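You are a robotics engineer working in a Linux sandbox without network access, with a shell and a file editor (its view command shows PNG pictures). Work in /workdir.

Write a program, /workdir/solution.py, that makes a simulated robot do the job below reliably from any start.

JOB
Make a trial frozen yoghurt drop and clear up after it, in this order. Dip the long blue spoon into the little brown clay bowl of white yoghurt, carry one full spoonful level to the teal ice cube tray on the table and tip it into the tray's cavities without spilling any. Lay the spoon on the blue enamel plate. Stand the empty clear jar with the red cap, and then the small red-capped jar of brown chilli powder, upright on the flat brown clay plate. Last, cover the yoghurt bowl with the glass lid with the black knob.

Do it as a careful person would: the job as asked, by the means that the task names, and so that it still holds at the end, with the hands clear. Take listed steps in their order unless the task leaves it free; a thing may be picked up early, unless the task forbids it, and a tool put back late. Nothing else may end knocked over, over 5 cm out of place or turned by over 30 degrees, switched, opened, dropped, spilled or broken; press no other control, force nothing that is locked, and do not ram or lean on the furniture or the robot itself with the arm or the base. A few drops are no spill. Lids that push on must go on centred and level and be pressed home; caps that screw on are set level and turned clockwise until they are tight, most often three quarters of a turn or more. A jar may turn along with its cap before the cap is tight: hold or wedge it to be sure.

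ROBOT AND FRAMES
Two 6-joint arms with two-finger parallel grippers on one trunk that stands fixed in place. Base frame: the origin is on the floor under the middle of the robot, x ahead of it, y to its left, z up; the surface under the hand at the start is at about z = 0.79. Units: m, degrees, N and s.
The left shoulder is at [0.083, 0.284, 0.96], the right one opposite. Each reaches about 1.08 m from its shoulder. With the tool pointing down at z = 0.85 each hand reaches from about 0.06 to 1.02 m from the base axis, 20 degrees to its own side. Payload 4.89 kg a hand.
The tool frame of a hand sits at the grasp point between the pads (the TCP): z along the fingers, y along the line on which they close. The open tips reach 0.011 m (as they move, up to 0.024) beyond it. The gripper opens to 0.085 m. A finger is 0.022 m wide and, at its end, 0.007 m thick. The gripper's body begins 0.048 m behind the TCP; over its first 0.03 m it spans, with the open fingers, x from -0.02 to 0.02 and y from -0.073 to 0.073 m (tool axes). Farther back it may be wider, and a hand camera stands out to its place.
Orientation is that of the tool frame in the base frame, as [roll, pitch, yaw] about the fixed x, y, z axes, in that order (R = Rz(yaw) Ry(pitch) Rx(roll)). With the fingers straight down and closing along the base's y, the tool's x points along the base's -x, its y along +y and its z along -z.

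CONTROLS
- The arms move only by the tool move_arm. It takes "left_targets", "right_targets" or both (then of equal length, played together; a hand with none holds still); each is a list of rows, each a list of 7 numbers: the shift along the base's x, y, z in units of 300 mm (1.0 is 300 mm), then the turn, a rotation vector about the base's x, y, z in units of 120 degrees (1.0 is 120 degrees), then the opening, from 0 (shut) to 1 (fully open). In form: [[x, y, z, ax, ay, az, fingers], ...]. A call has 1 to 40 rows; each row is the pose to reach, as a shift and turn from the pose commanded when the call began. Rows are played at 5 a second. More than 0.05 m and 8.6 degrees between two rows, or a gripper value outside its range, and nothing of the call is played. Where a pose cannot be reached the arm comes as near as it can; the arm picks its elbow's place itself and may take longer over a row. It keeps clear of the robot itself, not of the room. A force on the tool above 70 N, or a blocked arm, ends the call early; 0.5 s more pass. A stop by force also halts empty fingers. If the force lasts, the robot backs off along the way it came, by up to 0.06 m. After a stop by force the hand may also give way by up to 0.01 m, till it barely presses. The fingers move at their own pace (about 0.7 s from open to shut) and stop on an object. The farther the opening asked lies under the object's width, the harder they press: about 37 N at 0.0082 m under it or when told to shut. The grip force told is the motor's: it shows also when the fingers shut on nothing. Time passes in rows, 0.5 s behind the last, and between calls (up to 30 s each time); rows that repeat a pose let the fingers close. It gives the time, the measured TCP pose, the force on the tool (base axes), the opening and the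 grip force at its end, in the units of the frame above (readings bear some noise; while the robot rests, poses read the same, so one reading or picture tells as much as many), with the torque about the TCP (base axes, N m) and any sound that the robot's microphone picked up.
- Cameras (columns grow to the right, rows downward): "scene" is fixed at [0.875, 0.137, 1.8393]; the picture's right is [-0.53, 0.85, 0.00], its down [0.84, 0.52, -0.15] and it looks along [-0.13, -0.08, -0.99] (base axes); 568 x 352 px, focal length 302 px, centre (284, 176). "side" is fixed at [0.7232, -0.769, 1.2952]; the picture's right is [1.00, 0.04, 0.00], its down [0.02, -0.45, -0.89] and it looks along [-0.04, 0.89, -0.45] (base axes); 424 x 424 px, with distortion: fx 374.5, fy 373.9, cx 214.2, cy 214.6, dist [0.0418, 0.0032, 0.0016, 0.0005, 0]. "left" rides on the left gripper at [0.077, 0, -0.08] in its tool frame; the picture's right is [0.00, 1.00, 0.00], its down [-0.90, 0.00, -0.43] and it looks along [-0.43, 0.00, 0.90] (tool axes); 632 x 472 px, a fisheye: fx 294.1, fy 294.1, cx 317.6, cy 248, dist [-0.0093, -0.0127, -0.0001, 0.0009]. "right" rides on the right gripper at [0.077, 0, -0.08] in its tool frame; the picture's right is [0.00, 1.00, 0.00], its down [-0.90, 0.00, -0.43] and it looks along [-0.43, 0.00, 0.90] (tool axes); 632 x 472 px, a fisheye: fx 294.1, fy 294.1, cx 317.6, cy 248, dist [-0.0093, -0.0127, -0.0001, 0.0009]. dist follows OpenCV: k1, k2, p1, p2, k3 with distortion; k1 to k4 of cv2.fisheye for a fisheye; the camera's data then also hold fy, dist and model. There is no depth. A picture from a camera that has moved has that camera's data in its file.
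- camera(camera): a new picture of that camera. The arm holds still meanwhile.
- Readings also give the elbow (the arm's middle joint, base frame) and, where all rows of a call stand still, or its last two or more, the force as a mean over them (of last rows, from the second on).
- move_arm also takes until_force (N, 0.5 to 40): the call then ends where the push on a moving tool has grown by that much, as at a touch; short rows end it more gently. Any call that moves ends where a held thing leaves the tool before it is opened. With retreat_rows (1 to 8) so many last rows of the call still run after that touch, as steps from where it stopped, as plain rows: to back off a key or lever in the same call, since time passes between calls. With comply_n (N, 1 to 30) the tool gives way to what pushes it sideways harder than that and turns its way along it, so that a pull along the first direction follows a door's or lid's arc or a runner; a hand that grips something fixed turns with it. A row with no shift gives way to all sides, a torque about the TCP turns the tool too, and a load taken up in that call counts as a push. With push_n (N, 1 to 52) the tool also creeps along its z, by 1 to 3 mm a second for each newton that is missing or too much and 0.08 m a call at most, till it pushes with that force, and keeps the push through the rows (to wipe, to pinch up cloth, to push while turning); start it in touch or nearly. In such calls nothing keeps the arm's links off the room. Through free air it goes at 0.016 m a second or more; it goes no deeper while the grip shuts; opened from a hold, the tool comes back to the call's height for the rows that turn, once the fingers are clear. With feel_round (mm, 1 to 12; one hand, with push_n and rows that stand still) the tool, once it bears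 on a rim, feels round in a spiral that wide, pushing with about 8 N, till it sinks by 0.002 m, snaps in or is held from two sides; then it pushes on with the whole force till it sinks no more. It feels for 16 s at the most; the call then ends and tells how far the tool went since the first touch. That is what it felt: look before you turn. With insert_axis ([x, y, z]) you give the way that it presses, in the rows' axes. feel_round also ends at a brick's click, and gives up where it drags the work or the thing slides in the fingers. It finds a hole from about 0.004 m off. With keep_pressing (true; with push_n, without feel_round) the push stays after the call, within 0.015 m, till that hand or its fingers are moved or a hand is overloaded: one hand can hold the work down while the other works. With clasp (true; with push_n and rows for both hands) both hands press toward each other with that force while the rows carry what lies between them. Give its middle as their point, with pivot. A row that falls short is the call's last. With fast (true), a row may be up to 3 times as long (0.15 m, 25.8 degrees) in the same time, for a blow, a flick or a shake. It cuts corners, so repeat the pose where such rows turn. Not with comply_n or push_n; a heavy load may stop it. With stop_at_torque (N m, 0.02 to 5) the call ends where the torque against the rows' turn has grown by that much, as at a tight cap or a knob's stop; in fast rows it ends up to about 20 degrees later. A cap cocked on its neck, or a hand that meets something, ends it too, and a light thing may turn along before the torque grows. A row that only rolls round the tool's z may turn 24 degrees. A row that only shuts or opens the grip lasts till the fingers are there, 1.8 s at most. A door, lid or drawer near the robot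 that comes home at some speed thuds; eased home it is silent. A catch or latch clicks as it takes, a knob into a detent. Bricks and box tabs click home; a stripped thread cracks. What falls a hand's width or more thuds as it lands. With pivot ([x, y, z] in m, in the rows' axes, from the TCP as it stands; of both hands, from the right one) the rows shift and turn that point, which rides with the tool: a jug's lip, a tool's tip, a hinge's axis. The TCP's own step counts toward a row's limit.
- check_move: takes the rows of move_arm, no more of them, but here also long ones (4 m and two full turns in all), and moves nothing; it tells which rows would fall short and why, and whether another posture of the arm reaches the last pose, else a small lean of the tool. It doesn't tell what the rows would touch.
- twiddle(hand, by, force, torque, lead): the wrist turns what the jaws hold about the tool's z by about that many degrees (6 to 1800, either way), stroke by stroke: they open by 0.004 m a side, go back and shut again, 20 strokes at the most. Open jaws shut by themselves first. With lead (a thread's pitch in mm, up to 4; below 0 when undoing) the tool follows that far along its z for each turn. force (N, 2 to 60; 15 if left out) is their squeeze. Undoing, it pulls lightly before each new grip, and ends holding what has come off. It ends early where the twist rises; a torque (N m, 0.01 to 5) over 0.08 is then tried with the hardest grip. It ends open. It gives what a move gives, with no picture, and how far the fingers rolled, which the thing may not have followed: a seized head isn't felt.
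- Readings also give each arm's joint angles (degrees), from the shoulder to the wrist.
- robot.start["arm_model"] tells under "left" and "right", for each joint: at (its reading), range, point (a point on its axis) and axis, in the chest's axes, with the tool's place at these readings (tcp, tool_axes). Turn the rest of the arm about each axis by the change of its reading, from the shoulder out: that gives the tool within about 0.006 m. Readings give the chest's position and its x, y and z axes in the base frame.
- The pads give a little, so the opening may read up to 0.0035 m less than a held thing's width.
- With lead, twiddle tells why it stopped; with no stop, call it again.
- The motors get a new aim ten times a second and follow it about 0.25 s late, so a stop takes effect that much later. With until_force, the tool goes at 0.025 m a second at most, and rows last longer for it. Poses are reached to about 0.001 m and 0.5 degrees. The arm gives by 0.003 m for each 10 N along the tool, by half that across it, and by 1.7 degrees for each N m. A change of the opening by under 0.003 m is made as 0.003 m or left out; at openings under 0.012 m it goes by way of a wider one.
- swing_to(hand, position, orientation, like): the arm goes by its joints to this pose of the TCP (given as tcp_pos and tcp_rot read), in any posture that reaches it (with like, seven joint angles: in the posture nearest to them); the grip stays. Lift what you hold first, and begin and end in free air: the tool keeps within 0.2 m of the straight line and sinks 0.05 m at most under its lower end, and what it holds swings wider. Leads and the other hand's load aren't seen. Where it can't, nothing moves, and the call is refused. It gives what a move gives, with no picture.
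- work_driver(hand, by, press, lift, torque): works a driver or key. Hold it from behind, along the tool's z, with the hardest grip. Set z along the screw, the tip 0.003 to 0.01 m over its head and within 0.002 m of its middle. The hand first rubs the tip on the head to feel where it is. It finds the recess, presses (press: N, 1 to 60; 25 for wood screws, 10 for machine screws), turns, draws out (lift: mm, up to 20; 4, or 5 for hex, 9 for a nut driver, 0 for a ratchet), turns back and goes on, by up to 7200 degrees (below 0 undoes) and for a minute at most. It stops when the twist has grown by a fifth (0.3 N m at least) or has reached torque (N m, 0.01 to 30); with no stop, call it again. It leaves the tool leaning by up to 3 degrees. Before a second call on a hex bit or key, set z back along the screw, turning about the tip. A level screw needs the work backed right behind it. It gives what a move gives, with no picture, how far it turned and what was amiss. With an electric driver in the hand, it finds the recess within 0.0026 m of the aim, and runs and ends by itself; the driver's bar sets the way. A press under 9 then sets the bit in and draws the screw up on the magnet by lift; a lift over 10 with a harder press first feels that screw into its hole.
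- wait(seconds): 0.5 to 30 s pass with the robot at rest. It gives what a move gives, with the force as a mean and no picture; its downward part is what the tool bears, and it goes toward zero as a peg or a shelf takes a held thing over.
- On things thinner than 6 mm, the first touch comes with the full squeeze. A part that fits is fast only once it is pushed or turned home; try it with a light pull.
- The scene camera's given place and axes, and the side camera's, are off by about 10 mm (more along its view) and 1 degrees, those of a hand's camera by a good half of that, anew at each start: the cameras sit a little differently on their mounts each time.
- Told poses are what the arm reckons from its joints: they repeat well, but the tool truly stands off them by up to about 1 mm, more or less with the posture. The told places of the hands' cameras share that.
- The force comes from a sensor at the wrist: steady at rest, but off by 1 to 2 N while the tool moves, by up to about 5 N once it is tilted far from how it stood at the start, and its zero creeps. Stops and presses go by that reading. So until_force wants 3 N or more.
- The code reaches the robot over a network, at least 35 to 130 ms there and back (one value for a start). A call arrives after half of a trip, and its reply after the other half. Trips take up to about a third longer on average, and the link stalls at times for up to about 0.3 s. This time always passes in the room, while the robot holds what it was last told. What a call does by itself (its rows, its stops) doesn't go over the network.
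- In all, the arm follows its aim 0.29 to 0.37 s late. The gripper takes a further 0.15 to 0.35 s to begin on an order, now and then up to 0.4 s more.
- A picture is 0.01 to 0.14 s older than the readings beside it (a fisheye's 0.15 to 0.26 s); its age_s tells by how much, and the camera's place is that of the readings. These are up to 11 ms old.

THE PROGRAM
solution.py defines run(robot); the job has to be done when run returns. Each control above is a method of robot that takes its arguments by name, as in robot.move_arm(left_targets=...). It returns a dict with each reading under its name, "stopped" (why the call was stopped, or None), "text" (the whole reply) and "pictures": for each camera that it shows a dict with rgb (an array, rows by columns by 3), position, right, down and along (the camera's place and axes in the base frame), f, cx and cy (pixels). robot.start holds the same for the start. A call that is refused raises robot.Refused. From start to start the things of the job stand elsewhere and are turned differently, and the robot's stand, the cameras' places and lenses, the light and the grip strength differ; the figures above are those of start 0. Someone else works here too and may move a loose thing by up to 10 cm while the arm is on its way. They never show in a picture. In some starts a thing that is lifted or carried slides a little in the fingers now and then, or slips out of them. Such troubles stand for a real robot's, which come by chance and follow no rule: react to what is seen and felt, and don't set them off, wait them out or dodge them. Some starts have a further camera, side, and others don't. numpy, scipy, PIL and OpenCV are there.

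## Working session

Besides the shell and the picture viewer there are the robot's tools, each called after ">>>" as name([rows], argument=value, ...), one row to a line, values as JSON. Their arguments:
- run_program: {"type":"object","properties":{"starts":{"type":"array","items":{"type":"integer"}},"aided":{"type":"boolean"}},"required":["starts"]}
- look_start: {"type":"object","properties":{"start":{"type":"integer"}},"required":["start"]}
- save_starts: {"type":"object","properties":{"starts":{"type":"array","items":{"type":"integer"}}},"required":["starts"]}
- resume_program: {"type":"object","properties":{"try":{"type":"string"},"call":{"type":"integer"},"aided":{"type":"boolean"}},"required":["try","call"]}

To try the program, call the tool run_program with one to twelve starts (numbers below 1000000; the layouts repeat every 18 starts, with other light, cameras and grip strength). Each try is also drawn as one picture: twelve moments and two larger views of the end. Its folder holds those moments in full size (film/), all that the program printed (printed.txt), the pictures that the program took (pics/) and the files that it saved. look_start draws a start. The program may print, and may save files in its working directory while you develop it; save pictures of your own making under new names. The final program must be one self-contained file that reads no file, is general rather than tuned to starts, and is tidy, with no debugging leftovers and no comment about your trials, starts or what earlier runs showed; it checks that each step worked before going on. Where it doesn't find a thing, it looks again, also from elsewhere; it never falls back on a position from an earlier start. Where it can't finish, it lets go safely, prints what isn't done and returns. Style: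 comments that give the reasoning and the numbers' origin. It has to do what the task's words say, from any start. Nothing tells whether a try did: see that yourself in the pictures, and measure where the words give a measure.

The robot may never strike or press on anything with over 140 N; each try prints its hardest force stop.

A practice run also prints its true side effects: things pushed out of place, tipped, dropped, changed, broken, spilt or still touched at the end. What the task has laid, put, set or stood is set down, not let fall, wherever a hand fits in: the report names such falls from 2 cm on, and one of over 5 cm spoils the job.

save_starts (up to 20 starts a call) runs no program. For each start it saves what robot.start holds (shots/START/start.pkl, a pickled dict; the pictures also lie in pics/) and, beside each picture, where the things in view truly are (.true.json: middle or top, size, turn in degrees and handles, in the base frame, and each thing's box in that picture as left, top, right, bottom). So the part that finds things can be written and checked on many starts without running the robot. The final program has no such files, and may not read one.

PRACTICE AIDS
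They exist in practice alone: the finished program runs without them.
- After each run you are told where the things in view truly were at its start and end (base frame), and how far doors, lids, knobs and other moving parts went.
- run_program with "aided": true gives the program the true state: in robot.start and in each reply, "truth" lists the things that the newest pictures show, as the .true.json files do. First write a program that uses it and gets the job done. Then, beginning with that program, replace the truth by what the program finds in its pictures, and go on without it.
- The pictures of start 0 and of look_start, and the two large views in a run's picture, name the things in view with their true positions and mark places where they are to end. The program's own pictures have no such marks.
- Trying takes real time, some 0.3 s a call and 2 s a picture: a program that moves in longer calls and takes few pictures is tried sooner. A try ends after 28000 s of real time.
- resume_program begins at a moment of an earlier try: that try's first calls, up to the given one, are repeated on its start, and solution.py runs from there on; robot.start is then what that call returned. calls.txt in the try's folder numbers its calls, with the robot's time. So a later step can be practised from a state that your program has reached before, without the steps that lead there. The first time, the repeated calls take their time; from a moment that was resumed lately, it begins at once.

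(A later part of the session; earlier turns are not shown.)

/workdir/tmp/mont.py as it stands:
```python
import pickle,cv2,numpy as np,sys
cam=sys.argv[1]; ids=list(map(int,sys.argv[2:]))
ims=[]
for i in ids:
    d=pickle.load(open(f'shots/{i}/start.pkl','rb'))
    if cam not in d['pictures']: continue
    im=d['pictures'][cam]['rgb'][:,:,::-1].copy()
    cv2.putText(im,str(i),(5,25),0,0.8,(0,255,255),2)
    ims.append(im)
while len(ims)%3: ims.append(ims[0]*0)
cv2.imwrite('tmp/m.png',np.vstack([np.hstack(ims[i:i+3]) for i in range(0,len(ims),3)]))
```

View /workdir/tmp/m1.png

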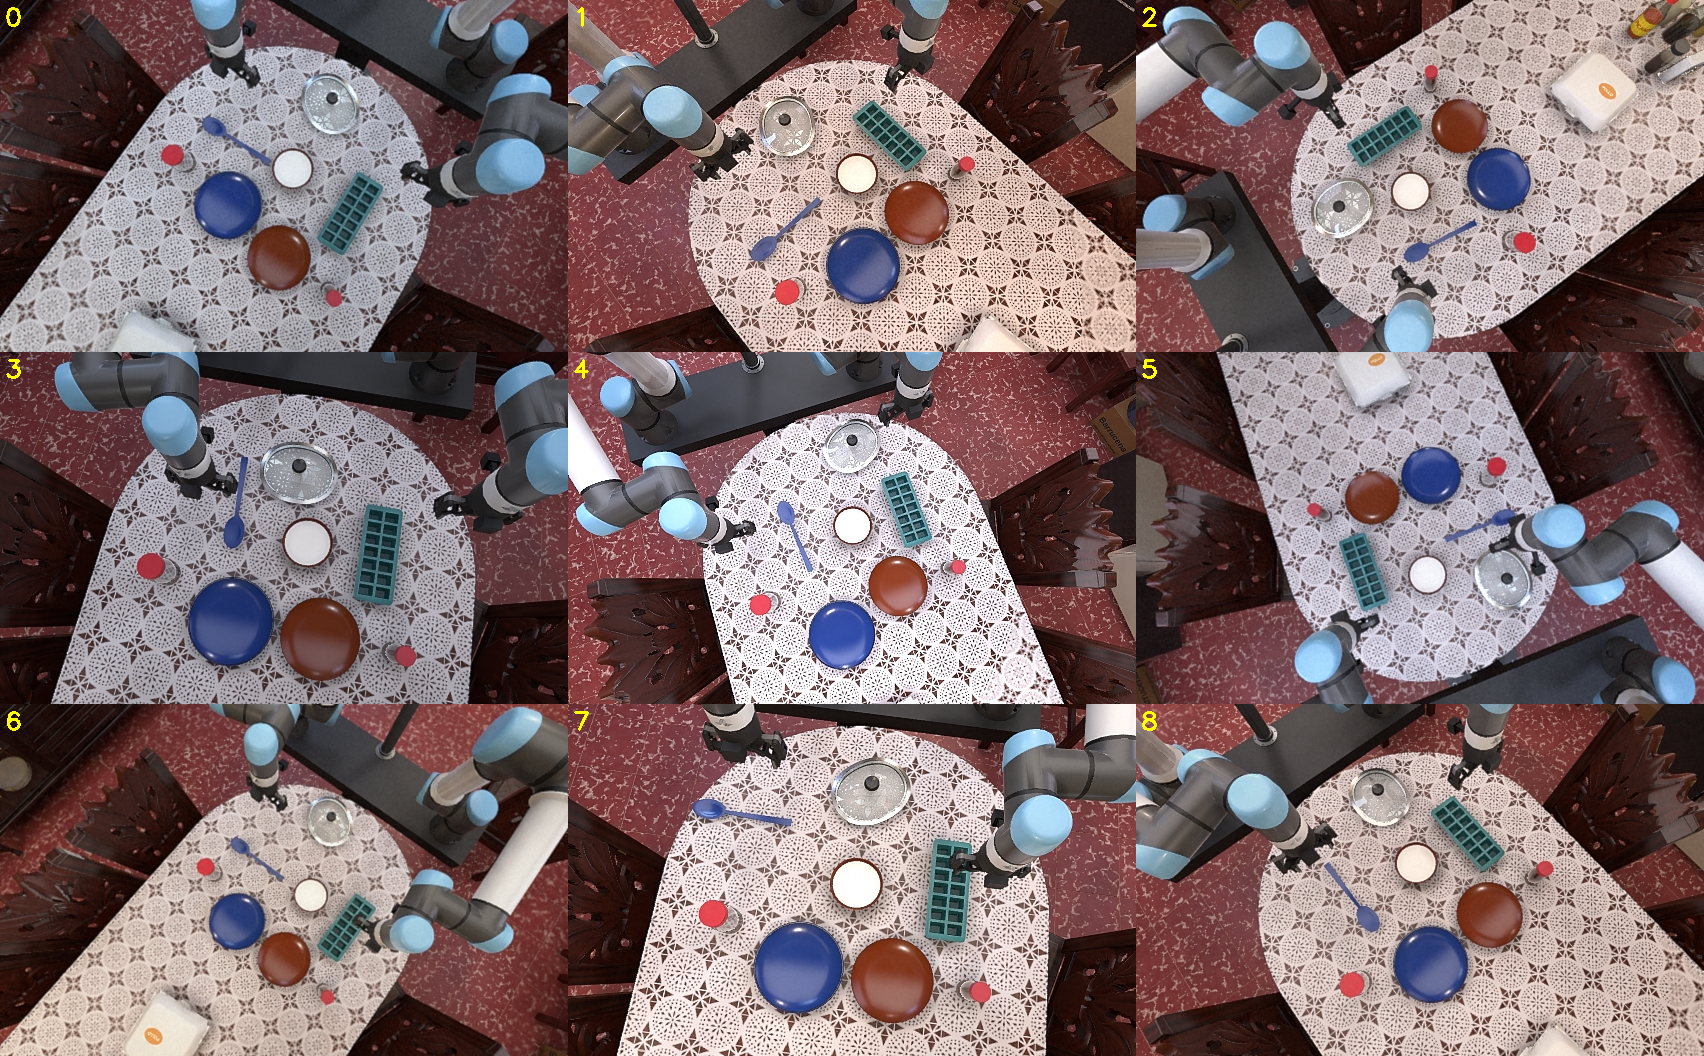

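View /workdir/tmp/m.png

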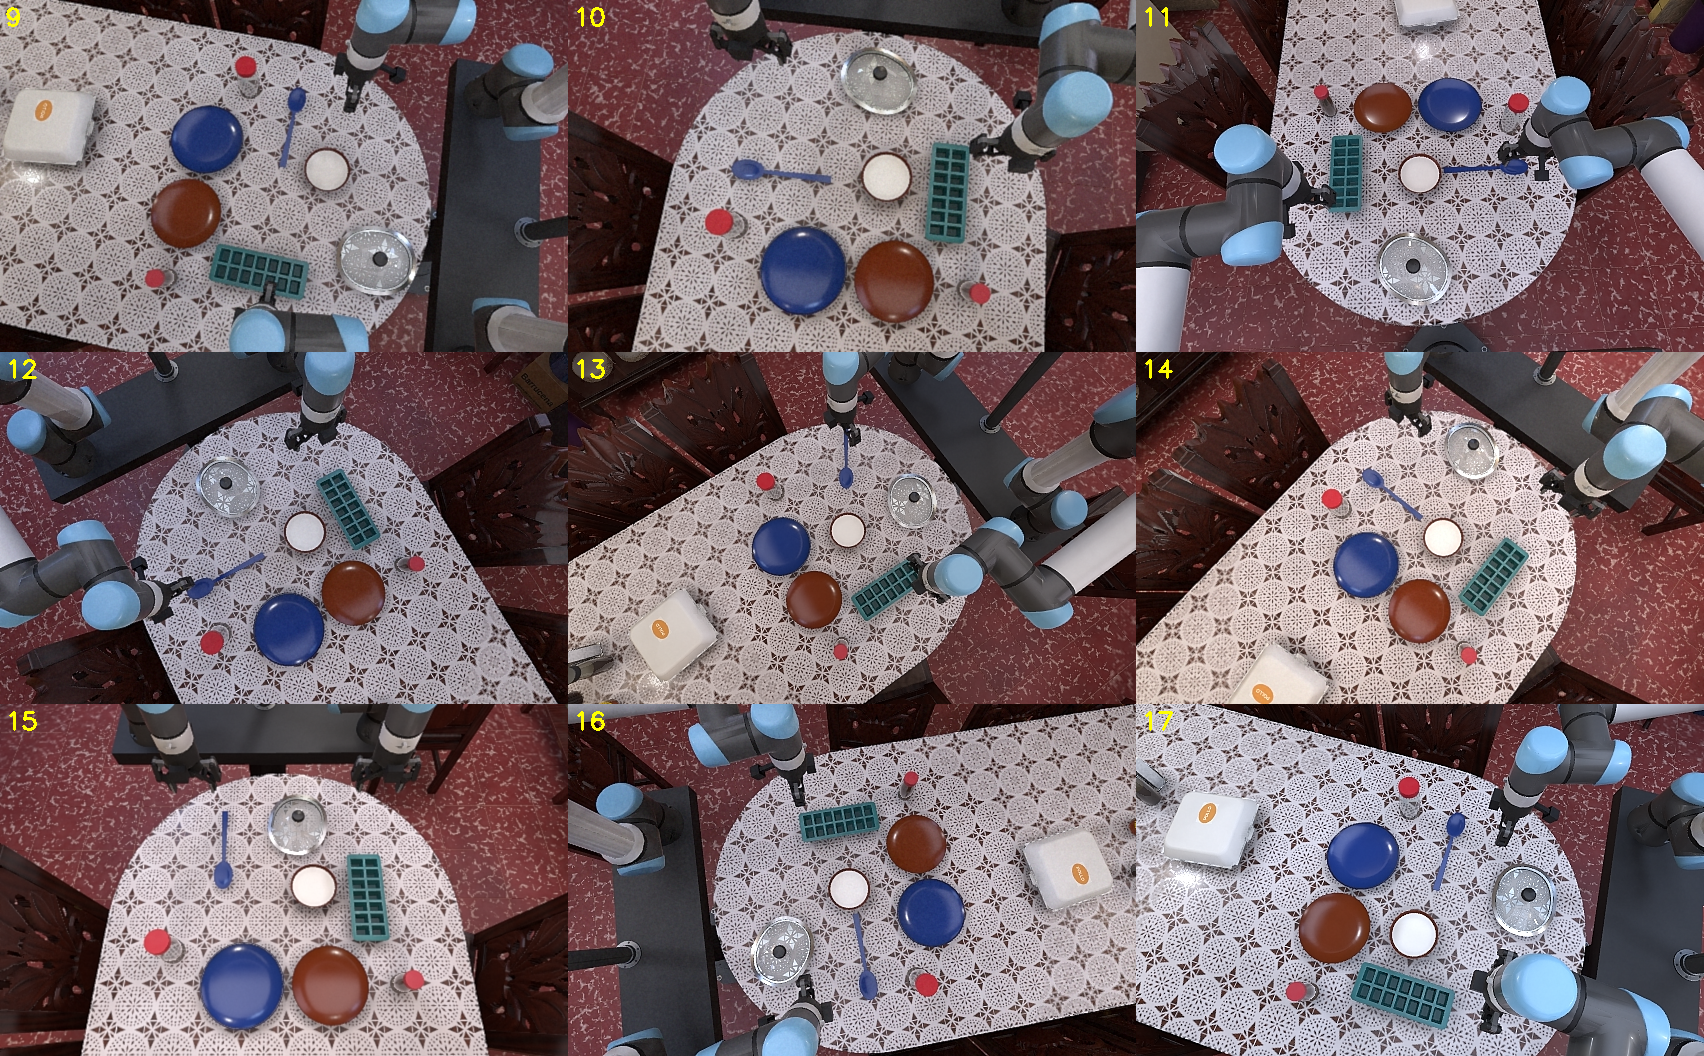

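```bash
cd /workdir; cat > tmp/tab.py <<'E'
import pickle,json,glob
T={}
for i in range(18):
    th={}
    for f in glob.glob(f'shots/{i}/pics/*.true.json'):
        for t in json.load(open(f))['things']: th[t['name']]=t
    T[i]=th
for n in sorted({n for th in T.values() for n in th}):
    if 'cap' in n: continue
    print(n)
    for i in T:
        t=T[i].get(n)
        if t: print('  ',i,t['centre'],t['size'],t['yaw'],t['tilt'],t['foot_top_z'])
for i in range(18):
    d=pickle.load(open(f'shots/{i}/start.pkl','rb'))
    print(i,d['left_tcp_pos'],d['left_tcp_rot'],d['right_tcp_pos'],d['right_tcp_rot'],d['chest position'],{c:(p['rgb'].shape[:2],p['f'],p.get('model')) for c,p in d['pictures'].items() if c!='left'})
E
python3 tmp/tab.py
```

```text
chilli powder jar
   0 [0.97, 0.39, 0.844] [0.05, 0.05, 0.109] -90.0 0 [0.79, 0.899]
   1 [0.92, 0.29, 0.844] [0.05, 0.05, 0.109] -90.0 0 [0.79, 0.899]
   2 [0.97, 0.39, 0.844] [0.05, 0.05, 0.109] -90.0 0 [0.79, 0.899]
   3 [0.92, 0.39, 0.844] [0.05, 0.05, 0.109] -90.0 0 [0.79, 0.899]
   4 [0.92, 0.44, 0.844] [0.05, 0.05, 0.109] -90.0 0 [0.79, 0.899]
   5 [0.92, 0.39, 0.844] [0.05, 0.05, 0.109] -90.0 0 [0.79, 0.899]
   6 [0.92, 0.39, 0.844] [0.05, 0.05, 0.109] -90.0 0 [0.79, 0.899]
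   7 [0.92, 0.39, 0.844] [0.05, 0.05, 0.109] -90.0 0 [0.79, 0.899]
   8 [0.92, 0.39, 0.844] [0.05, 0.05, 0.109] -90.0 0 [0.79, 0.899]
   9 [0.92, 0.34, 0.844] [0.05, 0.05, 0.109] -90.0 0 [0.79, 0.899]
   10 [0.92, 0.29, 0.844] [0.05, 0.05, 0.109] -90.0 0 [0.79, 0.899]
   11 [0.97, 0.39, 0.844] [0.05, 0.05, 0.109] -90.0 0 [0.79, 0.899]
   12 [0.92, 0.39, 0.844] [0.05, 0.05, 0.109] -90.0 0 [0.79, 0.899]
   13 [0.92, 0.39, 0.844] [0.05, 0.05, 0.109] -90.0 0 [0.79, 0.899]
   14 [0.92, 0.39, 0.844] [0.05, 0.05, 0.109] -90.0 0 [0.79, 0.899]
   15 [0.97, 0.39, 0.844] [0.05, 0.05, 0.109] -90.0 0 [0.79, 0.899]
   16 [0.92, 0.39, 0.844] [0.05, 0.05, 0.109] -90.0 0 [0.79, 0.899]
   17 [0.92, 0.39, 0.844] [0.05, 0.05, 0.109] -90.0 0 [0.79, 0.899]
clay plate
   0 [0.97, 0.2, 0.801] [0.21, 0.21, 0.021] -90.0 0 [0.79, 0.811]
   1 [0.92, 0.1, 0.801] [0.21, 0.21, 0.021] -90.0 0 [0.79, 0.811]
   2 [0.97, 0.2, 0.801] [0.21, 0.21, 0.021] -90.0 0 [0.79, 0.811]
   3 [0.92, 0.2, 0.801] [0.21, 0.21, 0.021] -90.0 0 [0.79, 0.811]
   4 [0.92, 0.25, 0.801] [0.21, 0.21, 0.021] -90.0 0 [0.79, 0.811]
   5 [0.92, 0.2, 0.801] [0.21, 0.21, 0.021] -90.0 0 [0.79, 0.811]
   6 [0.92, 0.2, 0.801] [0.21, 0.21, 0.021] -90.0 0 [0.79, 0.811]
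   7 [0.92, 0.2, 0.801] [0.21, 0.21, 0.021] -90.0 0 [0.79, 0.811]
   8 [0.92, 0.2, 0.801] [0.21, 0.21, 0.021] -90.0 0 [0.79, 0.811]
   9 [0.92, 0.15, 0.801] [0.21, 0.21, 0.021] -90.0 0 [0.79, 0.811]
   10 [0.92, 0.1, 0.801] [0.21, 0.21, 0.021] -90.0 0 [0.79, 0.811]
   11 [0.97, 0.2, 0.801] [0.21, 0.21, 0.021] -90.0 0 [0.79, 0.811]
   12 [0.92, 0.2, 0.801] [0.21, 0.21, 0.021] -90.0 0 [0.79, 0.811]
   13 [0.92, 0.2, 0.801] [0.21, 0.21, 0.021] -90.0 0 [0.79, 0.811]
   14 [0.92, 0.2, 0.801] [0.21, 0.21, 0.021] -90.0 0 [0.79, 0.811]
   15 [0.97, 0.2, 0.801] [0.21, 0.21, 0.021] -90.0 0 [0.79, 0.811]
   16 [0.92, 0.2, 0.801] [0.21, 0.21, 0.021] -90.0 0 [0.79, 0.811]
   17 [0.92, 0.2, 0.801] [0.21, 0.21, 0.021] -90.0 0 [0.79, 0.811]
enamel plate
   0 [0.918, -0.037, 0.801] [0.23, 0.23, 0.021] 89.0 0 [0.79, 0.811]
   1 [0.92, -0.14, 0.801] [0.23, 0.23, 0.021] -90.0 0 [0.79, 0.811]
   2 [0.97, -0.04, 0.801] [0.23, 0.23, 0.021] -90.0 0 [0.79, 0.811]
   3 [0.92, -0.04, 0.801] [0.23, 0.23, 0.021] -90.0 0 [0.79, 0.811]
   4 [1.013, 0.011, 0.801] [0.23, 0.23, 0.021] -89.0 0 [0.79, 0.811]
   5 [0.92, -0.04, 0.801] [0.23, 0.23, 0.021] -90.0 0 [0.79, 0.811]
   6 [0.92, -0.04, 0.801] [0.23, 0.23, 0.021] -90.0 0 [0.79, 0.811]
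   7 [0.92, -0.04, 0.801] [0.23, 0.23, 0.021] -90.0 0 [0.79, 0.811]
   8 [0.92, -0.04, 0.801] [0.23, 0.23, 0.021] -90.0 0 [0.79, 0.811]
   9 [0.92, -0.09, 0.801] [0.23, 0.23, 0.021] -90.0 0 [0.79, 0.811]
   10 [0.92, -0.14, 0.801] [0.23, 0.23, 0.021] -90.0 0 [0.79, 0.811]
   11 [0.97, -0.04, 0.801] [0.23, 0.23, 0.021] -90.0 0 [0.79, 0.811]
   12 [0.92, -0.04, 0.801] [0.23, 0.23, 0.021] -90.0 0 [0.79, 0.811]
   13 [0.92, -0.04, 0.801] [0.23, 0.23, 0.021] -90.0 0 [0.79, 0.811]
   14 [0.92, -0.04, 0.801] [0.23, 0.23, 0.021] -90.0 0 [0.79, 0.811]
   15 [0.97, -0.04, 0.801] [0.23, 0.23, 0.021] -90.0 0 [0.79, 0.811]
   16 [0.92, -0.04, 0.801] [0.23, 0.23, 0.021] -90.0 0 [0.79, 0.811]
   17 [0.92, -0.04, 0.801] [0.23, 0.23, 0.021] -90.0 0 [0.79, 0.811]
enamel spoon
   0 [0.72, -0.139, 0.793] [0.277, 0.051, 0.007] -90.0 0 [0.79, 0.797]
   1 [0.67, -0.239, 0.793] [0.277, 0.051, 0.007] -90.0 0 [0.79, 0.797]
   2 [0.677, -0.1, 0.793] [0.277, 0.051, 0.007] 172.0 0 [0.79, 0.797]
   3 [0.585, -0.095, 0.793] [0.277, 0.051, 0.007] 5.0 0 [0.79, 0.797]
   4 [0.635, -0.041, 0.793] [0.277, 0.051, 0.007] -174.0 0 [0.79, 0.797]
   5 [0.67, -0.139, 0.793] [0.277, 0.051, 0.007] -90.0 0 [0.79, 0.797]
   6 [0.67, -0.139, 0.793] [0.277, 0.051, 0.007] -90.0 0 [0.79, 0.797]
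   7 [0.531, -0.266, 0.793] [0.277, 0.051, 0.007] -92.0 0 [0.79, 0.797]
   8 [0.592, -0.108, 0.793] [0.277, 0.051, 0.007] 0.0 0 [0.79, 0.797]
   9 [0.67, -0.189, 0.793] [0.277, 0.051, 0.007] -90.0 0 [0.79, 0.797]
   10 [0.67, -0.239, 0.793] [0.277, 0.051, 0.007] -90.0 0 [0.79, 0.797]
   11 [0.72, -0.139, 0.793] [0.277, 0.051, 0.007] -90.0 0 [0.79, 0.797]
   12 [0.67, -0.139, 0.793] [0.277, 0.051, 0.007] -90.0 0 [0.79, 0.797]
   13 [0.503, -0.219, 0.793] [0.277, 0.051, 0.007] 57.0 0 [0.79, 0.797]
   14 [0.67, -0.139, 0.793] [0.277, 0.051, 0.007] -90.0 0 [0.79, 0.797]
   15 [0.546, -0.118, 0.793] [0.277, 0.051, 0.007] 2.0 0 [0.79, 0.797]
   16 [0.67, -0.139, 0.793] [0.277, 0.051, 0.007] -90.0 0 [0.79, 0.797]
   17 [0.67, -0.139, 0.793] [0.277, 0.051, 0.007] -90.0 0 [0.79, 0.797]
ice cube tray
   0 [0.72, 0.32, 0.806] [0.27, 0.105, 0.032] 0.0 0 [0.79, 0.822]
   1 [0.67, 0.22, 0.806] [0.27, 0.105, 0.032] 0.0 0 [0.79, 0.822]
   2 [0.72, 0.32, 0.806] [0.27, 0.105, 0.032] 0.0 0 [0.79, 0.822]
   3 [0.67, 0.32, 0.806] [0.27, 0.105, 0.032] 0.0 0 [0.79, 0.822]
   4 [0.67, 0.37, 0.806] [0.27, 0.105, 0.032] 0.0 0 [0.79, 0.822]
   5 [0.67, 0.32, 0.806] [0.27, 0.105, 0.032] 0.0 0 [0.79, 0.822]
   6 [0.67, 0.32, 0.806] [0.27, 0.105, 0.032] 0.0 0 [0.79, 0.822]
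   7 [0.67, 0.32, 0.806] [0.27, 0.105, 0.032] 0.0 0 [0.79, 0.822]
   8 [0.67, 0.32, 0.806] [0.27, 0.105, 0.032] 0.0 0 [0.79, 0.822]
   9 [0.67, 0.27, 0.806] [0.27, 0.105, 0.032] 0.0 0 [0.79, 0.822]
   10 [0.67, 0.22, 0.806] [0.27, 0.105, 0.032] 0.0 0 [0.79, 0.822]
   11 [0.72, 0.32, 0.806] [0.27, 0.105, 0.032] 0.0 0 [0.79, 0.822]
   12 [0.67, 0.32, 0.806] [0.27, 0.105, 0.032] 0.0 0 [0.79, 0.822]
   13 [0.67, 0.32, 0.806] [0.27, 0.105, 0.032] 0.0 0 [0.79, 0.822]
   14 [0.67, 0.32, 0.806] [0.27, 0.105, 0.032] 0.0 0 [0.79, 0.822]
   15 [0.72, 0.32, 0.806] [0.27, 0.105, 0.032] 0.0 0 [0.79, 0.822]
   16 [0.67, 0.32, 0.806] [0.27, 0.105, 0.032] 0.0 0 [0.79, 0.822]
   17 [0.67, 0.32, 0.806] [0.27, 0.105, 0.032] 0.0 0 [0.79, 0.822]
nut bowl
   0 [0.7, 0.078, 0.811] [0.136, 0.138, 0.041] -90.0 0 [0.79, 0.831]
   1 [0.695, 0.045, 0.811] [0.136, 0.138, 0.041] 160.0 0 [0.79, 0.831]
   2 [0.685, 0.1, 0.811] [0.136, 0.138, 0.041] 51.0 0 [0.79, 0.831]
   3 [0.68, 0.122, 0.811] [0.136, 0.138, 0.041] -23.0 0 [0.79, 0.831]
   4 [0.67, 0.165, 0.811] [0.136, 0.138, 0.041] -31.0 0 [0.79, 0.831]
   5 [0.576, 0.11, 0.811] [0.136, 0.138, 0.041] 46.0 0 [0.79, 0.831]
   6 [0.657, 0.129, 0.811] [0.136, 0.138, 0.041] -81.0 0 [0.79, 0.831]
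   7 [0.691, 0.075, 0.811] [0.136, 0.138, 0.041] -50.0 0 [0.79, 0.831]
   8 [0.649, 0.121, 0.811] [0.136, 0.138, 0.041] -31.0 0 [0.79, 0.831]
   9 [0.532, -0.06, 0.811] [0.136, 0.138, 0.041] 146.0 0 [0.79, 0.831]
   10 [0.649, 0.049, 0.811] [0.136, 0.138, 0.041] -135.0 0 [0.79, 0.831]
   11 [0.7, 0.078, 0.811] [0.136, 0.138, 0.041] -90.0 0 [0.79, 0.831]
   12 [0.673, 0.156, 0.811] [0.136, 0.138, 0.041] 23.0 0 [0.79, 0.831]
   13 [0.672, 0.052, 0.811] [0.136, 0.138, 0.041] -121.0 0 [0.79, 0.831]
   14 [0.682, 0.106, 0.811] [0.136, 0.138, 0.041] 14.0 0 [0.79, 0.831]
   15 [0.689, 0.163, 0.811] [0.136, 0.138, 0.041] -173.0 0 [0.79, 0.831]
   16 [0.663, 0.085, 0.811] [0.136, 0.138, 0.041] 90.0 0 [0.79, 0.831]
   17 [0.689, 0.154, 0.811] [0.136, 0.138, 0.041] 180.0 0 [0.79, 0.831]
slow cooker lid
   0 [0.424, 0.063, 0.821] [0.23, 0.191, 0.063] -119.0 0 [0.79, 0.853]
   1 [0.396, -0.008, 0.821] [0.23, 0.191, 0.063] 150.0 0 [0.79, 0.853]
   2 [0.452, 0.192, 0.821] [0.23, 0.191, 0.063] 2.0 0 [0.79, 0.853]
   3 [0.468, 0.061, 0.821] [0.23, 0.191, 0.063] -91.0 0 [0.79, 0.853]
   4 [0.368, 0.265, 0.821] [0.23, 0.191, 0.063] -63.0 0 [0.79, 0.853]
   5 [0.463, -0.146, 0.821] [0.23, 0.191, 0.063] 9.0 0 [0.79, 0.853]
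   6 [0.343, 0.0, 0.821] [0.23, 0.191, 0.063] -124.0 0 [0.79, 0.853]
   7 [0.41, 0.081, 0.821] [0.23, 0.191, 0.063] 127.0 0 [0.79, 0.853]
   8 [0.37, 0.179, 0.821] [0.23, 0.191, 0.063] 180.0 0 [0.79, 0.853]
   9 [0.347, 0.17, 0.821] [0.23, 0.191, 0.063] -175.0 0 [0.79, 0.853]
   10 [0.359, 0.001, 0.821] [0.23, 0.191, 0.063] -118.0 0 [0.79, 0.853]
   11 [0.409, 0.112, 0.821] [0.23, 0.191, 0.063] -123.0 0 [0.79, 0.853]
   12 [0.406, 0.001, 0.821] [0.23, 0.191, 0.063] 20.0 0 [0.79, 0.853]
   13 [0.389, 0.09, 0.821] [0.23, 0.191, 0.063] 63.0 0 [0.79, 0.853]
   14 [0.348, -0.026, 0.821] [0.23, 0.191, 0.063] 63.0 0 [0.79, 0.853]
   15 [0.461, 0.12, 0.821] [0.23, 0.191, 0.063] -9.0 0 [0.79, 0.853]
   16 [0.411, -0.078, 0.821] [0.23, 0.191, 0.063] -127.0 0 [0.79, 0.853]
   17 [0.405, -0.053, 0.821] [0.23, 0.191, 0.063] -88.0 0 [0.79, 0.853]
small jar
   0 [0.88, -0.24, 0.854] [0.068, 0.068, 0.129] -90.0 0 [0.79, 0.919]
   1 [0.83, -0.34, 0.854] [0.068, 0.068, 0.129] -90.0 0 [0.79, 0.919]
   2 [0.88, -0.24, 0.854] [0.068, 0.068, 0.129] -90.0 0 [0.79, 0.919]
   3 [0.83, -0.24, 0.854] [0.068, 0.068, 0.129] -90.0 0 [0.79, 0.919]
   4 [0.83, -0.19, 0.854] [0.068, 0.068, 0.129] -90.0 0 [0.79, 0.919]
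   5 [0.83, -0.24, 0.854] [0.068, 0.068, 0.129] -90.0 0 [0.79, 0.919]
   6 [0.83, -0.24, 0.854] [0.068, 0.068, 0.129] -90.0 0 [0.79, 0.919]
   7 [0.83, -0.24, 0.854] [0.068, 0.068, 0.129] -90.0 0 [0.79, 0.919]
   8 [0.83, -0.24, 0.854] [0.068, 0.068, 0.129] -90.0 0 [0.79, 0.919]
   9 [0.83, -0.29, 0.854] [0.068, 0.068, 0.129] -90.0 0 [0.79, 0.919]
   10 [0.83, -0.34, 0.854] [0.068, 0.068, 0.129] -90.0 0 [0.79, 0.919]
   11 [0.88, -0.24, 0.854] [0.068, 0.068, 0.129] -90.0 0 [0.79, 0.919]
   12 [0.83, -0.24, 0.854] [0.068, 0.068, 0.129] -90.0 0 [0.79, 0.919]
   13 [0.83, -0.24, 0.854] [0.068, 0.068, 0.129] -90.0 0 [0.79, 0.919]
   14 [0.83, -0.24, 0.854] [0.068, 0.068, 0.129] -90.0 0 [0.79, 0.919]
   15 [0.88, -0.24, 0.854] [0.068, 0.068, 0.129] -90.0 0 [0.79, 0.919]
   16 [0.83, -0.24, 0.854] [0.068, 0.068, 0.129] -90.0 0 [0.79, 0.919]
   17 [0.83, -0.24, 0.854] [0.068, 0.068, 0.129] -90.0 0 [0.79, 0.919]
0 [0.6187, 0.3788, 1.1161] [180.0, -0.1, -180.0] [0.6116, -0.1668, 1.072] [180.0, 0.0, 179.9] [-0.0, 0.0, 0.9599] {'scene': ((352, 568), 302.1, None), 'right': ((472, 632), 294.1, 'fisheye'), 'side': ((424, 424), 374.5, 'radial')}
1 [0.6423, 0.2653, 1.0876] [-180.0, -0.1, -180.0] [0.5164, -0.2176, 1.0817] [-180.0, 0.0, -180.0] [-0.0002, -0.0001, 0.9599] {'scene': ((352, 568), 321.1, None), 'right': ((472, 632), 294.1, 'fisheye'), 'side': ((424, 424), 371.4, 'radial')}
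2 [0.6233, 0.356, 1.1347] [179.9, 0.0, -179.9] [0.5429, -0.14, 1.0912] [179.9, 0.1, 179.9] [-0.0, 0.0002, 0.9599] {'scene': ((352, 568), 299.0, None), 'right': ((472, 632), 294.1, 'fisheye'), 'side': ((424, 424), 356.7, 'radial')}
3 [0.6241, 0.4207, 1.0817] [180.0, 0.0, 180.0] [0.6452, -0.1245, 1.0327] [-180.0, -0.1, 179.9] [0.0001, 0.0001, 0.96] {'scene': ((352, 568), 364.6, None), 'right': ((472, 632), 294.1, 'fisheye'), 'side': ((424, 424), 360.1, 'radial')}
4 [0.4625, 0.3818, 1.0975] [-180.0, 0.0, -180.0] [0.6272, -0.1769, 1.0373] [180.0, 0.0, -179.9] [0.0001, 0.0001, 0.9598] {'scene': ((352, 568), 307.4, None), 'right': ((472, 632), 294.1, 'fisheye'), 'side': ((424, 424), 330.6, 'radial')}
5 [0.5243, 0.3414, 1.0602] [-180.0, 0.0, -180.0] [0.5842, -0.1363, 1.0829] [179.9, 0.0, 180.0] [-0.0, 0.0001, 0.9601] {'scene': ((352, 568), 285.8, None), 'right': ((472, 632), 294.1, 'fisheye'), 'side': ((424, 424), 348.8, 'radial')}
6 [0.6756, 0.3466, 1.0507] [-180.0, 0.0, 180.0] [0.5341, -0.1699, 1.0748] [-180.0, 0.0, 180.0] [-0.0001, 0.0001, 0.9599] {'scene': ((352, 568), 266.9, None), 'right': ((472, 632), 294.1, 'fisheye'), 'side': ((424, 424), 337.9, 'radial')}
7 [0.6792, 0.3312, 1.0453] [180.0, 0.0, 180.0] [0.5384, -0.1573, 1.1344] [-180.0, 0.1, 180.0] [-0.0001, 0.0, 0.96] {'scene': ((352, 568), 404.9, None), 'right': ((472, 632), 294.1, 'fisheye'), 'side': ((424, 424), 300.8, 'radial')}
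8 [0.6279, 0.3182, 1.1144] [-180.0, 0.0, 180.0] [0.5498, -0.1081, 1.1008] [179.9, 0.1, -180.0] [-0.0, -0.0, 0.96] {'scene': ((352, 568), 330.7, None), 'right': ((472, 632), 294.1, 'fisheye'), 'side': ((424, 424), 358.1, 'radial')}
9 [0.6245, 0.3568, 1.0438] [180.0, 0.0, 180.0] [0.5309, -0.1805, 1.0888] [-180.0, 0.0, 180.0] [0.0, -0.0001, 0.9601] {'scene': ((352, 568), 352.3, None), 'right': ((472, 632), 294.1, 'fisheye'), 'side': ((424, 424), 337.1, 'radial')}
10 [0.6392, 0.2587, 1.0919] [180.0, 0.0, -180.0] [0.5006, -0.2511, 1.1331] [-180.0, 0.0, 180.0] [-0.0001, 0.0, 0.9599] {'scene': ((352, 568), 386.4, None), 'right': ((472, 632), 294.1, 'fisheye'), 'side': ((424, 424), 360.6, 'radial')}
11 [0.52, 0.3348, 1.1109] [180.0, -0.1, 179.9] [0.6354, -0.1861, 1.0381] [180.0, 0.1, -180.0] [-0.0, 0.0, 0.9599] {'scene': ((352, 568), 333.6, None), 'right': ((472, 632), 294.1, 'fisheye'), 'side': ((424, 424), 355.1, 'radial')}
12 [0.5046, 0.2444, 1.1295] [180.0, 0.1, 179.9] [0.6679, -0.243, 1.0545] [180.0, 0.0, 180.0] [-0.0, 0.0002, 0.9599] {'scene': ((352, 568), 314.2, None), 'right': ((472, 632), 294.1, 'fisheye'), 'side': ((424, 424), 338.4, 'radial')}
13 [0.5947, 0.3282, 1.0684] [180.0, 0.1, 180.0] [0.5349, -0.1663, 1.089] [180.0, 0.1, 180.0] [0.0, -0.0001, 0.96] {'scene': ((352, 568), 275.1, None), 'right': ((472, 632), 294.1, 'fisheye'), 'side': ((424, 424), 311.6, 'radial')}
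14 [0.4816, 0.2869, 1.1415] [180.0, 0.0, -180.0] [0.5371, -0.1608, 1.0825] [-180.0, 0.0, -180.0] [-0.0001, 0.0, 0.96] {'scene': ((352, 568), 310.7, None), 'right': ((472, 632), 294.1, 'fisheye'), 'side': ((424, 424), 325.4, 'radial')}
15 [0.5418, 0.3033, 1.0973] [180.0, 0.0, 180.0] [0.5421, -0.1416, 1.0969] [179.9, 0.0, -180.0] [0.0, 0.0001, 0.96] {'scene': ((352, 568), 342.0, None), 'right': ((472, 632), 294.1, 'fisheye'), 'side': ((424, 424), 329.4, 'radial')}
16 [0.5734, 0.3443, 1.0769] [-180.0, -0.1, 179.8] [0.5225, -0.2028, 1.0859] [-180.0, 0.0, -180.0] [0.0, -0.0001, 0.9601] {'scene': ((352, 568), 314.3, None), 'right': ((472, 632), 294.1, 'fisheye'), 'side': ((424, 424), 396.8, 'radial')}
17 [0.4961, 0.2605, 1.1054] [179.8, 0.0, 179.8] [0.5447, -0.1302, 1.0455] [-179.9, -0.1, 179.9] [-0.0001, -0.0001, 0.96] {'scene': ((352, 568), 343.8, None), 'right': ((472, 632), 294.1, 'fisheye'), 'side': ((424, 424), 389.9, 'radial')}
```

```bash
cd /workdir; python3 tmp/mont.py side 0 1 2 3 4 5 6 7 8; python3 -c "
import cv2
im=cv2.imread('tmp/m.png'); cv2.imwrite('tmp/m.png',cv2.resize(im,None,fx=1.3,fy=1.3,interpolation=cv2.INTER_CUBIC))"
```

```text
(no output)
```

View /workdir/tmp/m.png

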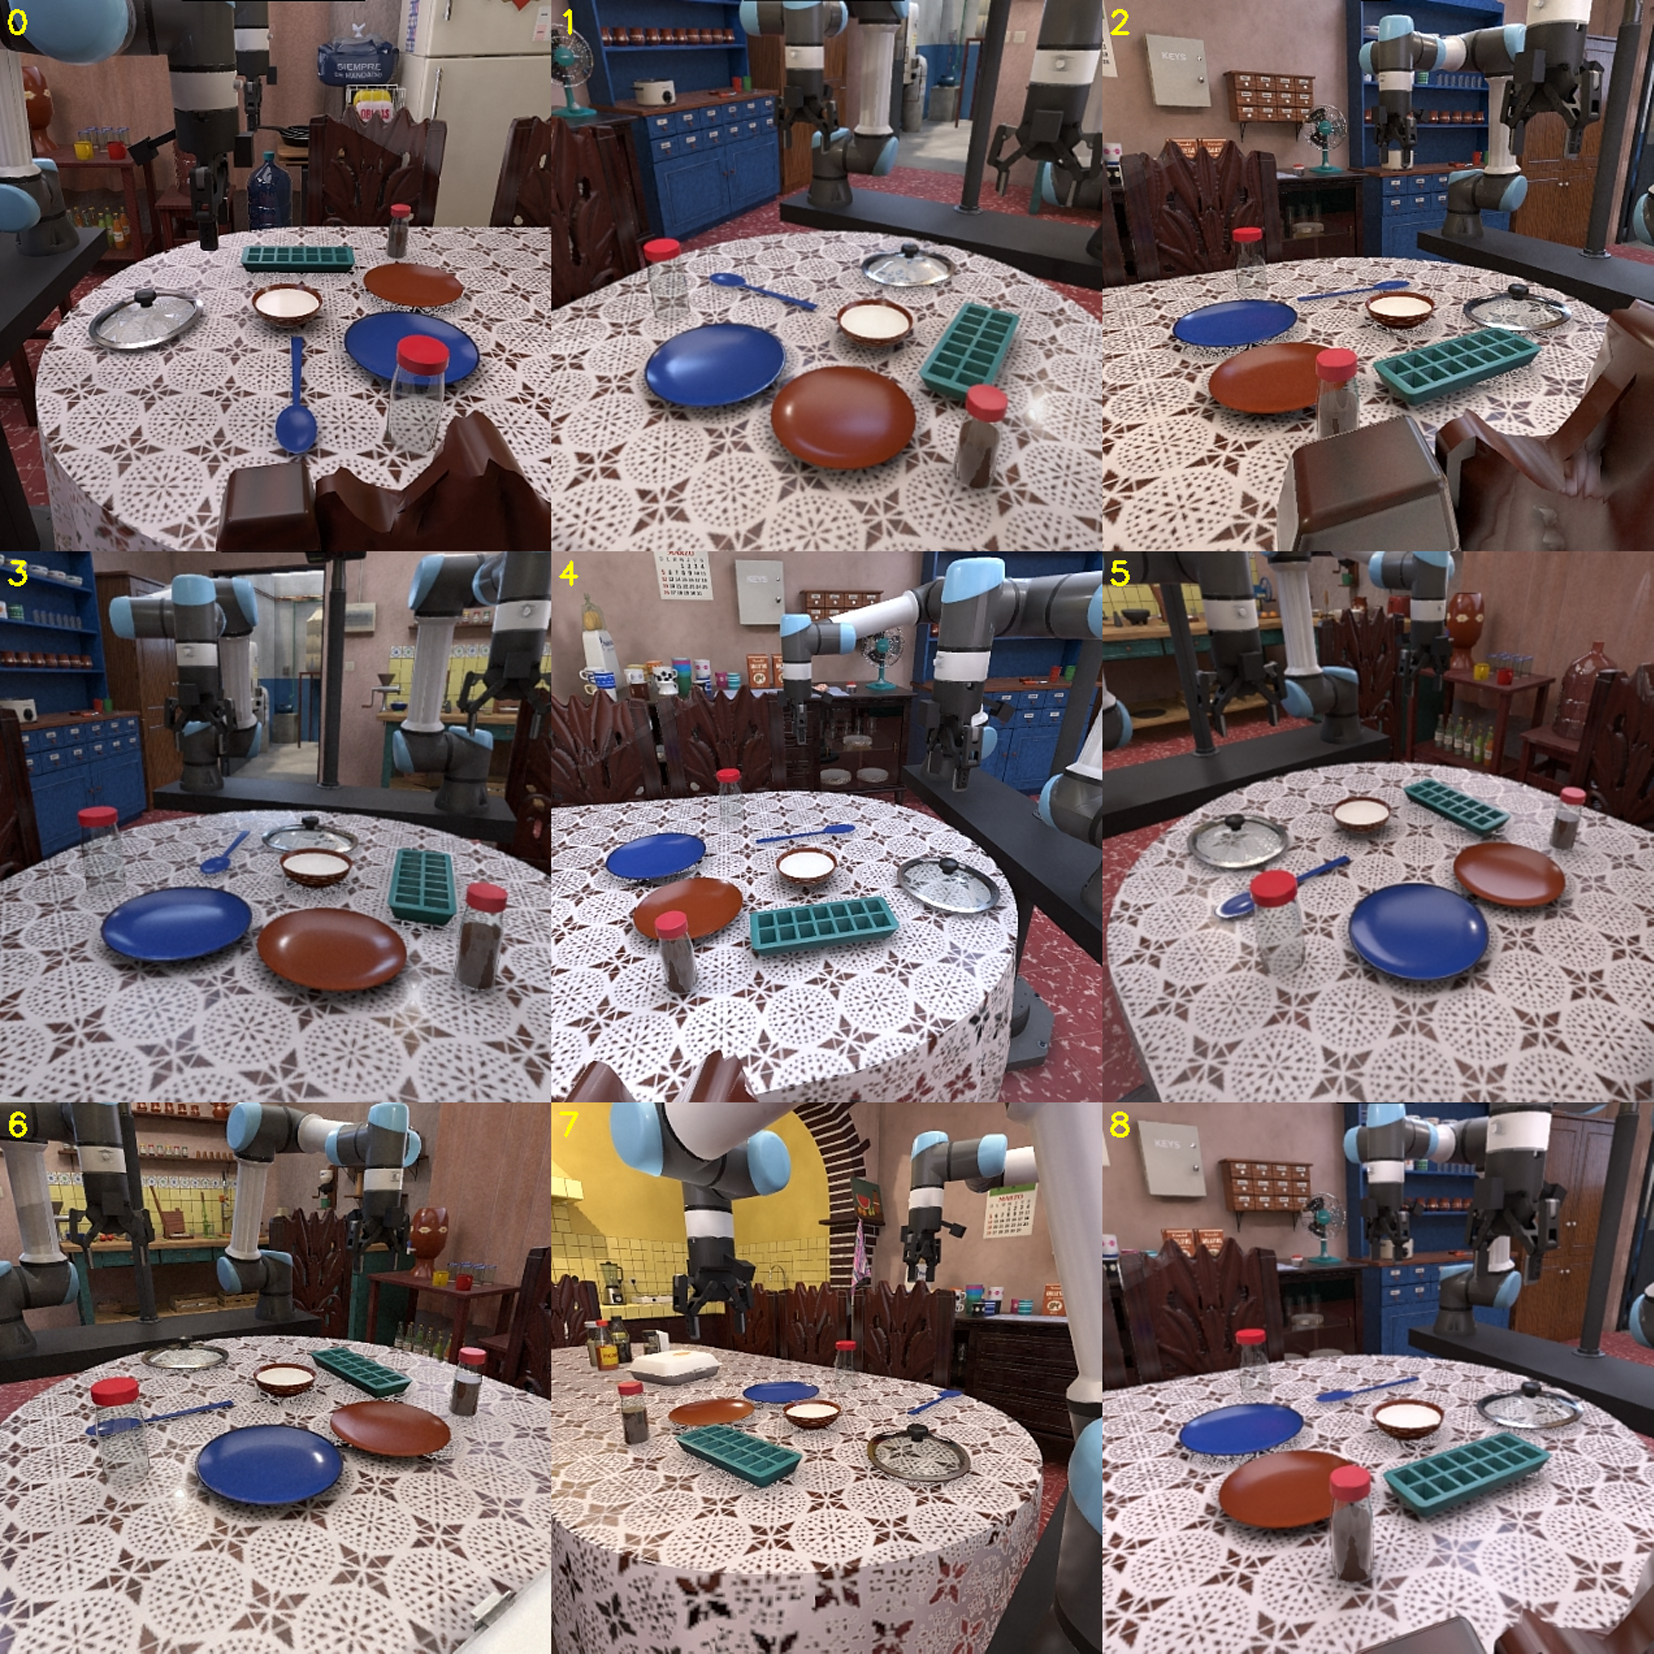

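```bash
cd /workdir; mkdir -p dev; cat > dev/lib0.py <<'E'
import numpy as np, cv2, pickle
from scipy.spatial.transform import Rotation as Rot
UP=np.array([0,0,1.])
def unit(v): v=np.asarray(v,float); return v/np.linalg.norm(v)
def rot(axis,deg): return Rot.from_rotvec(unit(axis)*np.radians(deg)).as_matrix()
def hv(deg): return np.array([np.cos(np.radians(deg)),np.sin(np.radians(deg)),0])
def tool(heading,lean=0):
    "fingers down, leaning so that they point toward heading; camera behind"
    return rot(UP,heading)@rot([0,1,0],-lean)@np.diag([-1.,1,-1])
def ik(hand,p,R):
    s=1 if hand=='right' else -1
    base=np.array([0.06,-0.42*s,0.96])
    z=R[:,2]; W=p-0.2422*z; v=W-base
    d=np.hypot(v[0],v[1])
    if d<0.14: return None
    phi=np.arctan2(v[1],v[0])-np.arcsin(s*0.134/d)
    e=np.array([np.cos(phi),np.sin(phi),0]); n=np.array([-e[1],e[0],0])
    a=np.cross(z,n); a/=np.linalg.norm(a)
    P=v-0.0997*a; r,h=P@e,P[2]; L=np.hypot(r,h)
    c=(L*L-0.425**2-0.3922**2)/(2*0.425*0.3922)
    if abs(c)>1: return None
    q3=np.arccos(c); q1=np.arctan2(r,h)-np.arctan2(0.3922*np.sin(q3),0.425+0.3922*np.cos(q3))
    q4=q1+q3+np.arctan2(a[2],a@e)
    q5=np.arccos(s*z@n)
    q6=s*np.arctan2(R[:,1]@a,-R[:,0]@a)
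    return np.degrees([s*phi,q1,0,q3,q4,q5,q6])
class Bot:
    def __init__(s,robot):
        s.r=robot; s.last=robot.start
        s.open={h:min(1,robot.start[h+'_gripper_width']/0.085) if robot.start[h+'_finger_force']<3 else 0 for h in('left','right')}
        s.n=0
    def pose(s,h):
        return np.array(s.last[h+'_tcp_pos']),Rot.from_euler('xyz',s.last[h+'_tcp_rot'],degrees=True).as_matrix()
    def play(s,h,poses,opening=None,**kw):
        if opening is not None: s.open[h]=opening
        for i in range(0,len(poses),40):
            p0,R0=s.pose(h)
            rows=[[*((p-p0)/0.3),*(Rot.from_matrix(R@R0.T).as_rotvec(degrees=True)/120),s.open[h]] for p,R in poses[i:i+40]]
            s.last=s.r.move_arm(**{h+'_targets':[[float(x) for x in r] for r in rows]},**kw)
            if s.last['stopped']: print('STOP',s.last['stopped']); break
        return s.last
    def go(s,h,p,R=None,step=0.04,turn=7,**kw):
        p0,R0=s.pose(h); p=np.array(p,float)
        if R is None: R=R0
        rv=Rot.from_matrix(R@R0.T).as_rotvec()
        n=max(1,int(np.ceil(max(np.linalg.norm(p-p0)/step,np.degrees(np.linalg.norm(rv))/turn))))
        return s.play(h,[(p0+(p-p0)*t,Rot.from_rotvec(rv*t).as_matrix()@R0) for t in np.arange(1,n+1)/n],**kw)
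    def grip(s,h,w):
        return s.play(h,[s.pose(h)],opening=min(1,w/0.085))
    def pic(s,c,tag=''):
        r=s.r.camera(camera=c); s.n+=1
        pickle.dump((r,{k:v for k,v in s.last.items() if k!='pictures'}),open(f'p{s.n:02d}_{c}_{tag}.pkl','wb')); return r
    def say(s,h,tag=''):
        l=s.last; print(tag,'t',l['time'],l[h+'_tcp_pos'],l[h+'_tcp_rot'],'F',l[h+'_force'],'T',l[h+'_torque'],'w',l[h+'_gripper_width'],l[h+'_finger_force'],'q',l[h+'_joint angles'])
def truth(r,name):
    t=r['truth']
    if isinstance(t,dict): t=t['things']
    for x in t:
        if x['name']==name: return x
E
cat > dev/e1.py <<'E'
def run(robot):
    b=Bot(robot)
    print(robot.start['truth'])
    print([a for a in dir(robot) if not a.startswith('_')])
    def go(h,p,hd,ln,tag,roll=0):
        R=rot(hv(hd),roll)@tool(hd,ln); q=ik(h,np.array(p),R)
        r=b.go(h,p,R); b.say(h,tag); print('   ik',None if q is None else q.round(1), list(r.get('pictures',{})))
        if tag: return b.pic(h,tag)
    r=go('left',[0.74,0.32,0.93],0,0,'tray')
    print(b.last['text']); print(b.last.keys()); print(r.keys()); print(r['text'])
    go('left',[0.74,0.32,0.95],0,-25,'tray')
    go('left',[0.72,0.10,0.95],0,-25,'')
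    go('left',[0.735,0.078,0.885],0,-25,'bowl')
    go('left',[0.70,0.078,0.90],-60,0,'bowl',roll=10)
    go('left',[0.62,0.30,1.05],0,0,'')
    go('right',[0.72,-0.14,0.90],0,0,'spoon')
    go('right',[0.755,-0.22,0.85],0,-25,'spoon')
    go('right',[0.72,-0.22,0.88],0,0,'')
    go('right',[0.68,-0.22,0.84],0,35,'spoonside')
    go('right',[0.68,-0.10,0.84],0,35,'spoonside')
    go('right',[0.68,-0.10,0.92],0,35,'')
    go('right',[0.66,-0.03,0.85],60,35,'bowlside')
    go('right',[0.66,-0.10,0.95],30,35,'')
    go('right',[0.78,-0.24,0.92],0,50,'jarside')
    go('right',[0.60,-0.20,1.0],0,0,'')
    go('right',[0.424,0.063,0.96],40,0,'lid')
    go('right',[0.36,-0.06,0.87],60,35,'lidside')
    go('right',[0.5,-0.25,1.05],0,0,'')
    go('left',[0.88,0.39,0.93],0,50,'chilli')
    go('left',[0.86,0.22,0.93],-10,40,'plate')
    go('left',[0.84,0.19,0.86],0,40,'plate')
    go('left',[0.8,0.3,1.05],0,0,'')
E
cat dev/lib0.py dev/e1.py > solution.py; python3 -c "
exec(open('dev/lib0.py').read())
print(ik('left',np.array([0.6187, 0.3788, 1.1161]),tool(0)),ik('right',np.array([0.6116, -0.1668, 1.072]),tool(0)))
print(tool(0,30))"
```

```text
[-9.62140923  7.13042205  0.         86.29199289 93.42241495 90.
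 -9.62140923] [11.90157249 14.21194104  0.         84.26172095 98.47366199 90.
 11.90157249]
[[-0.8660254  0.         0.5      ]
 [ 0.         1.         0.       ]
 [-0.5        0.        -0.8660254]]
```

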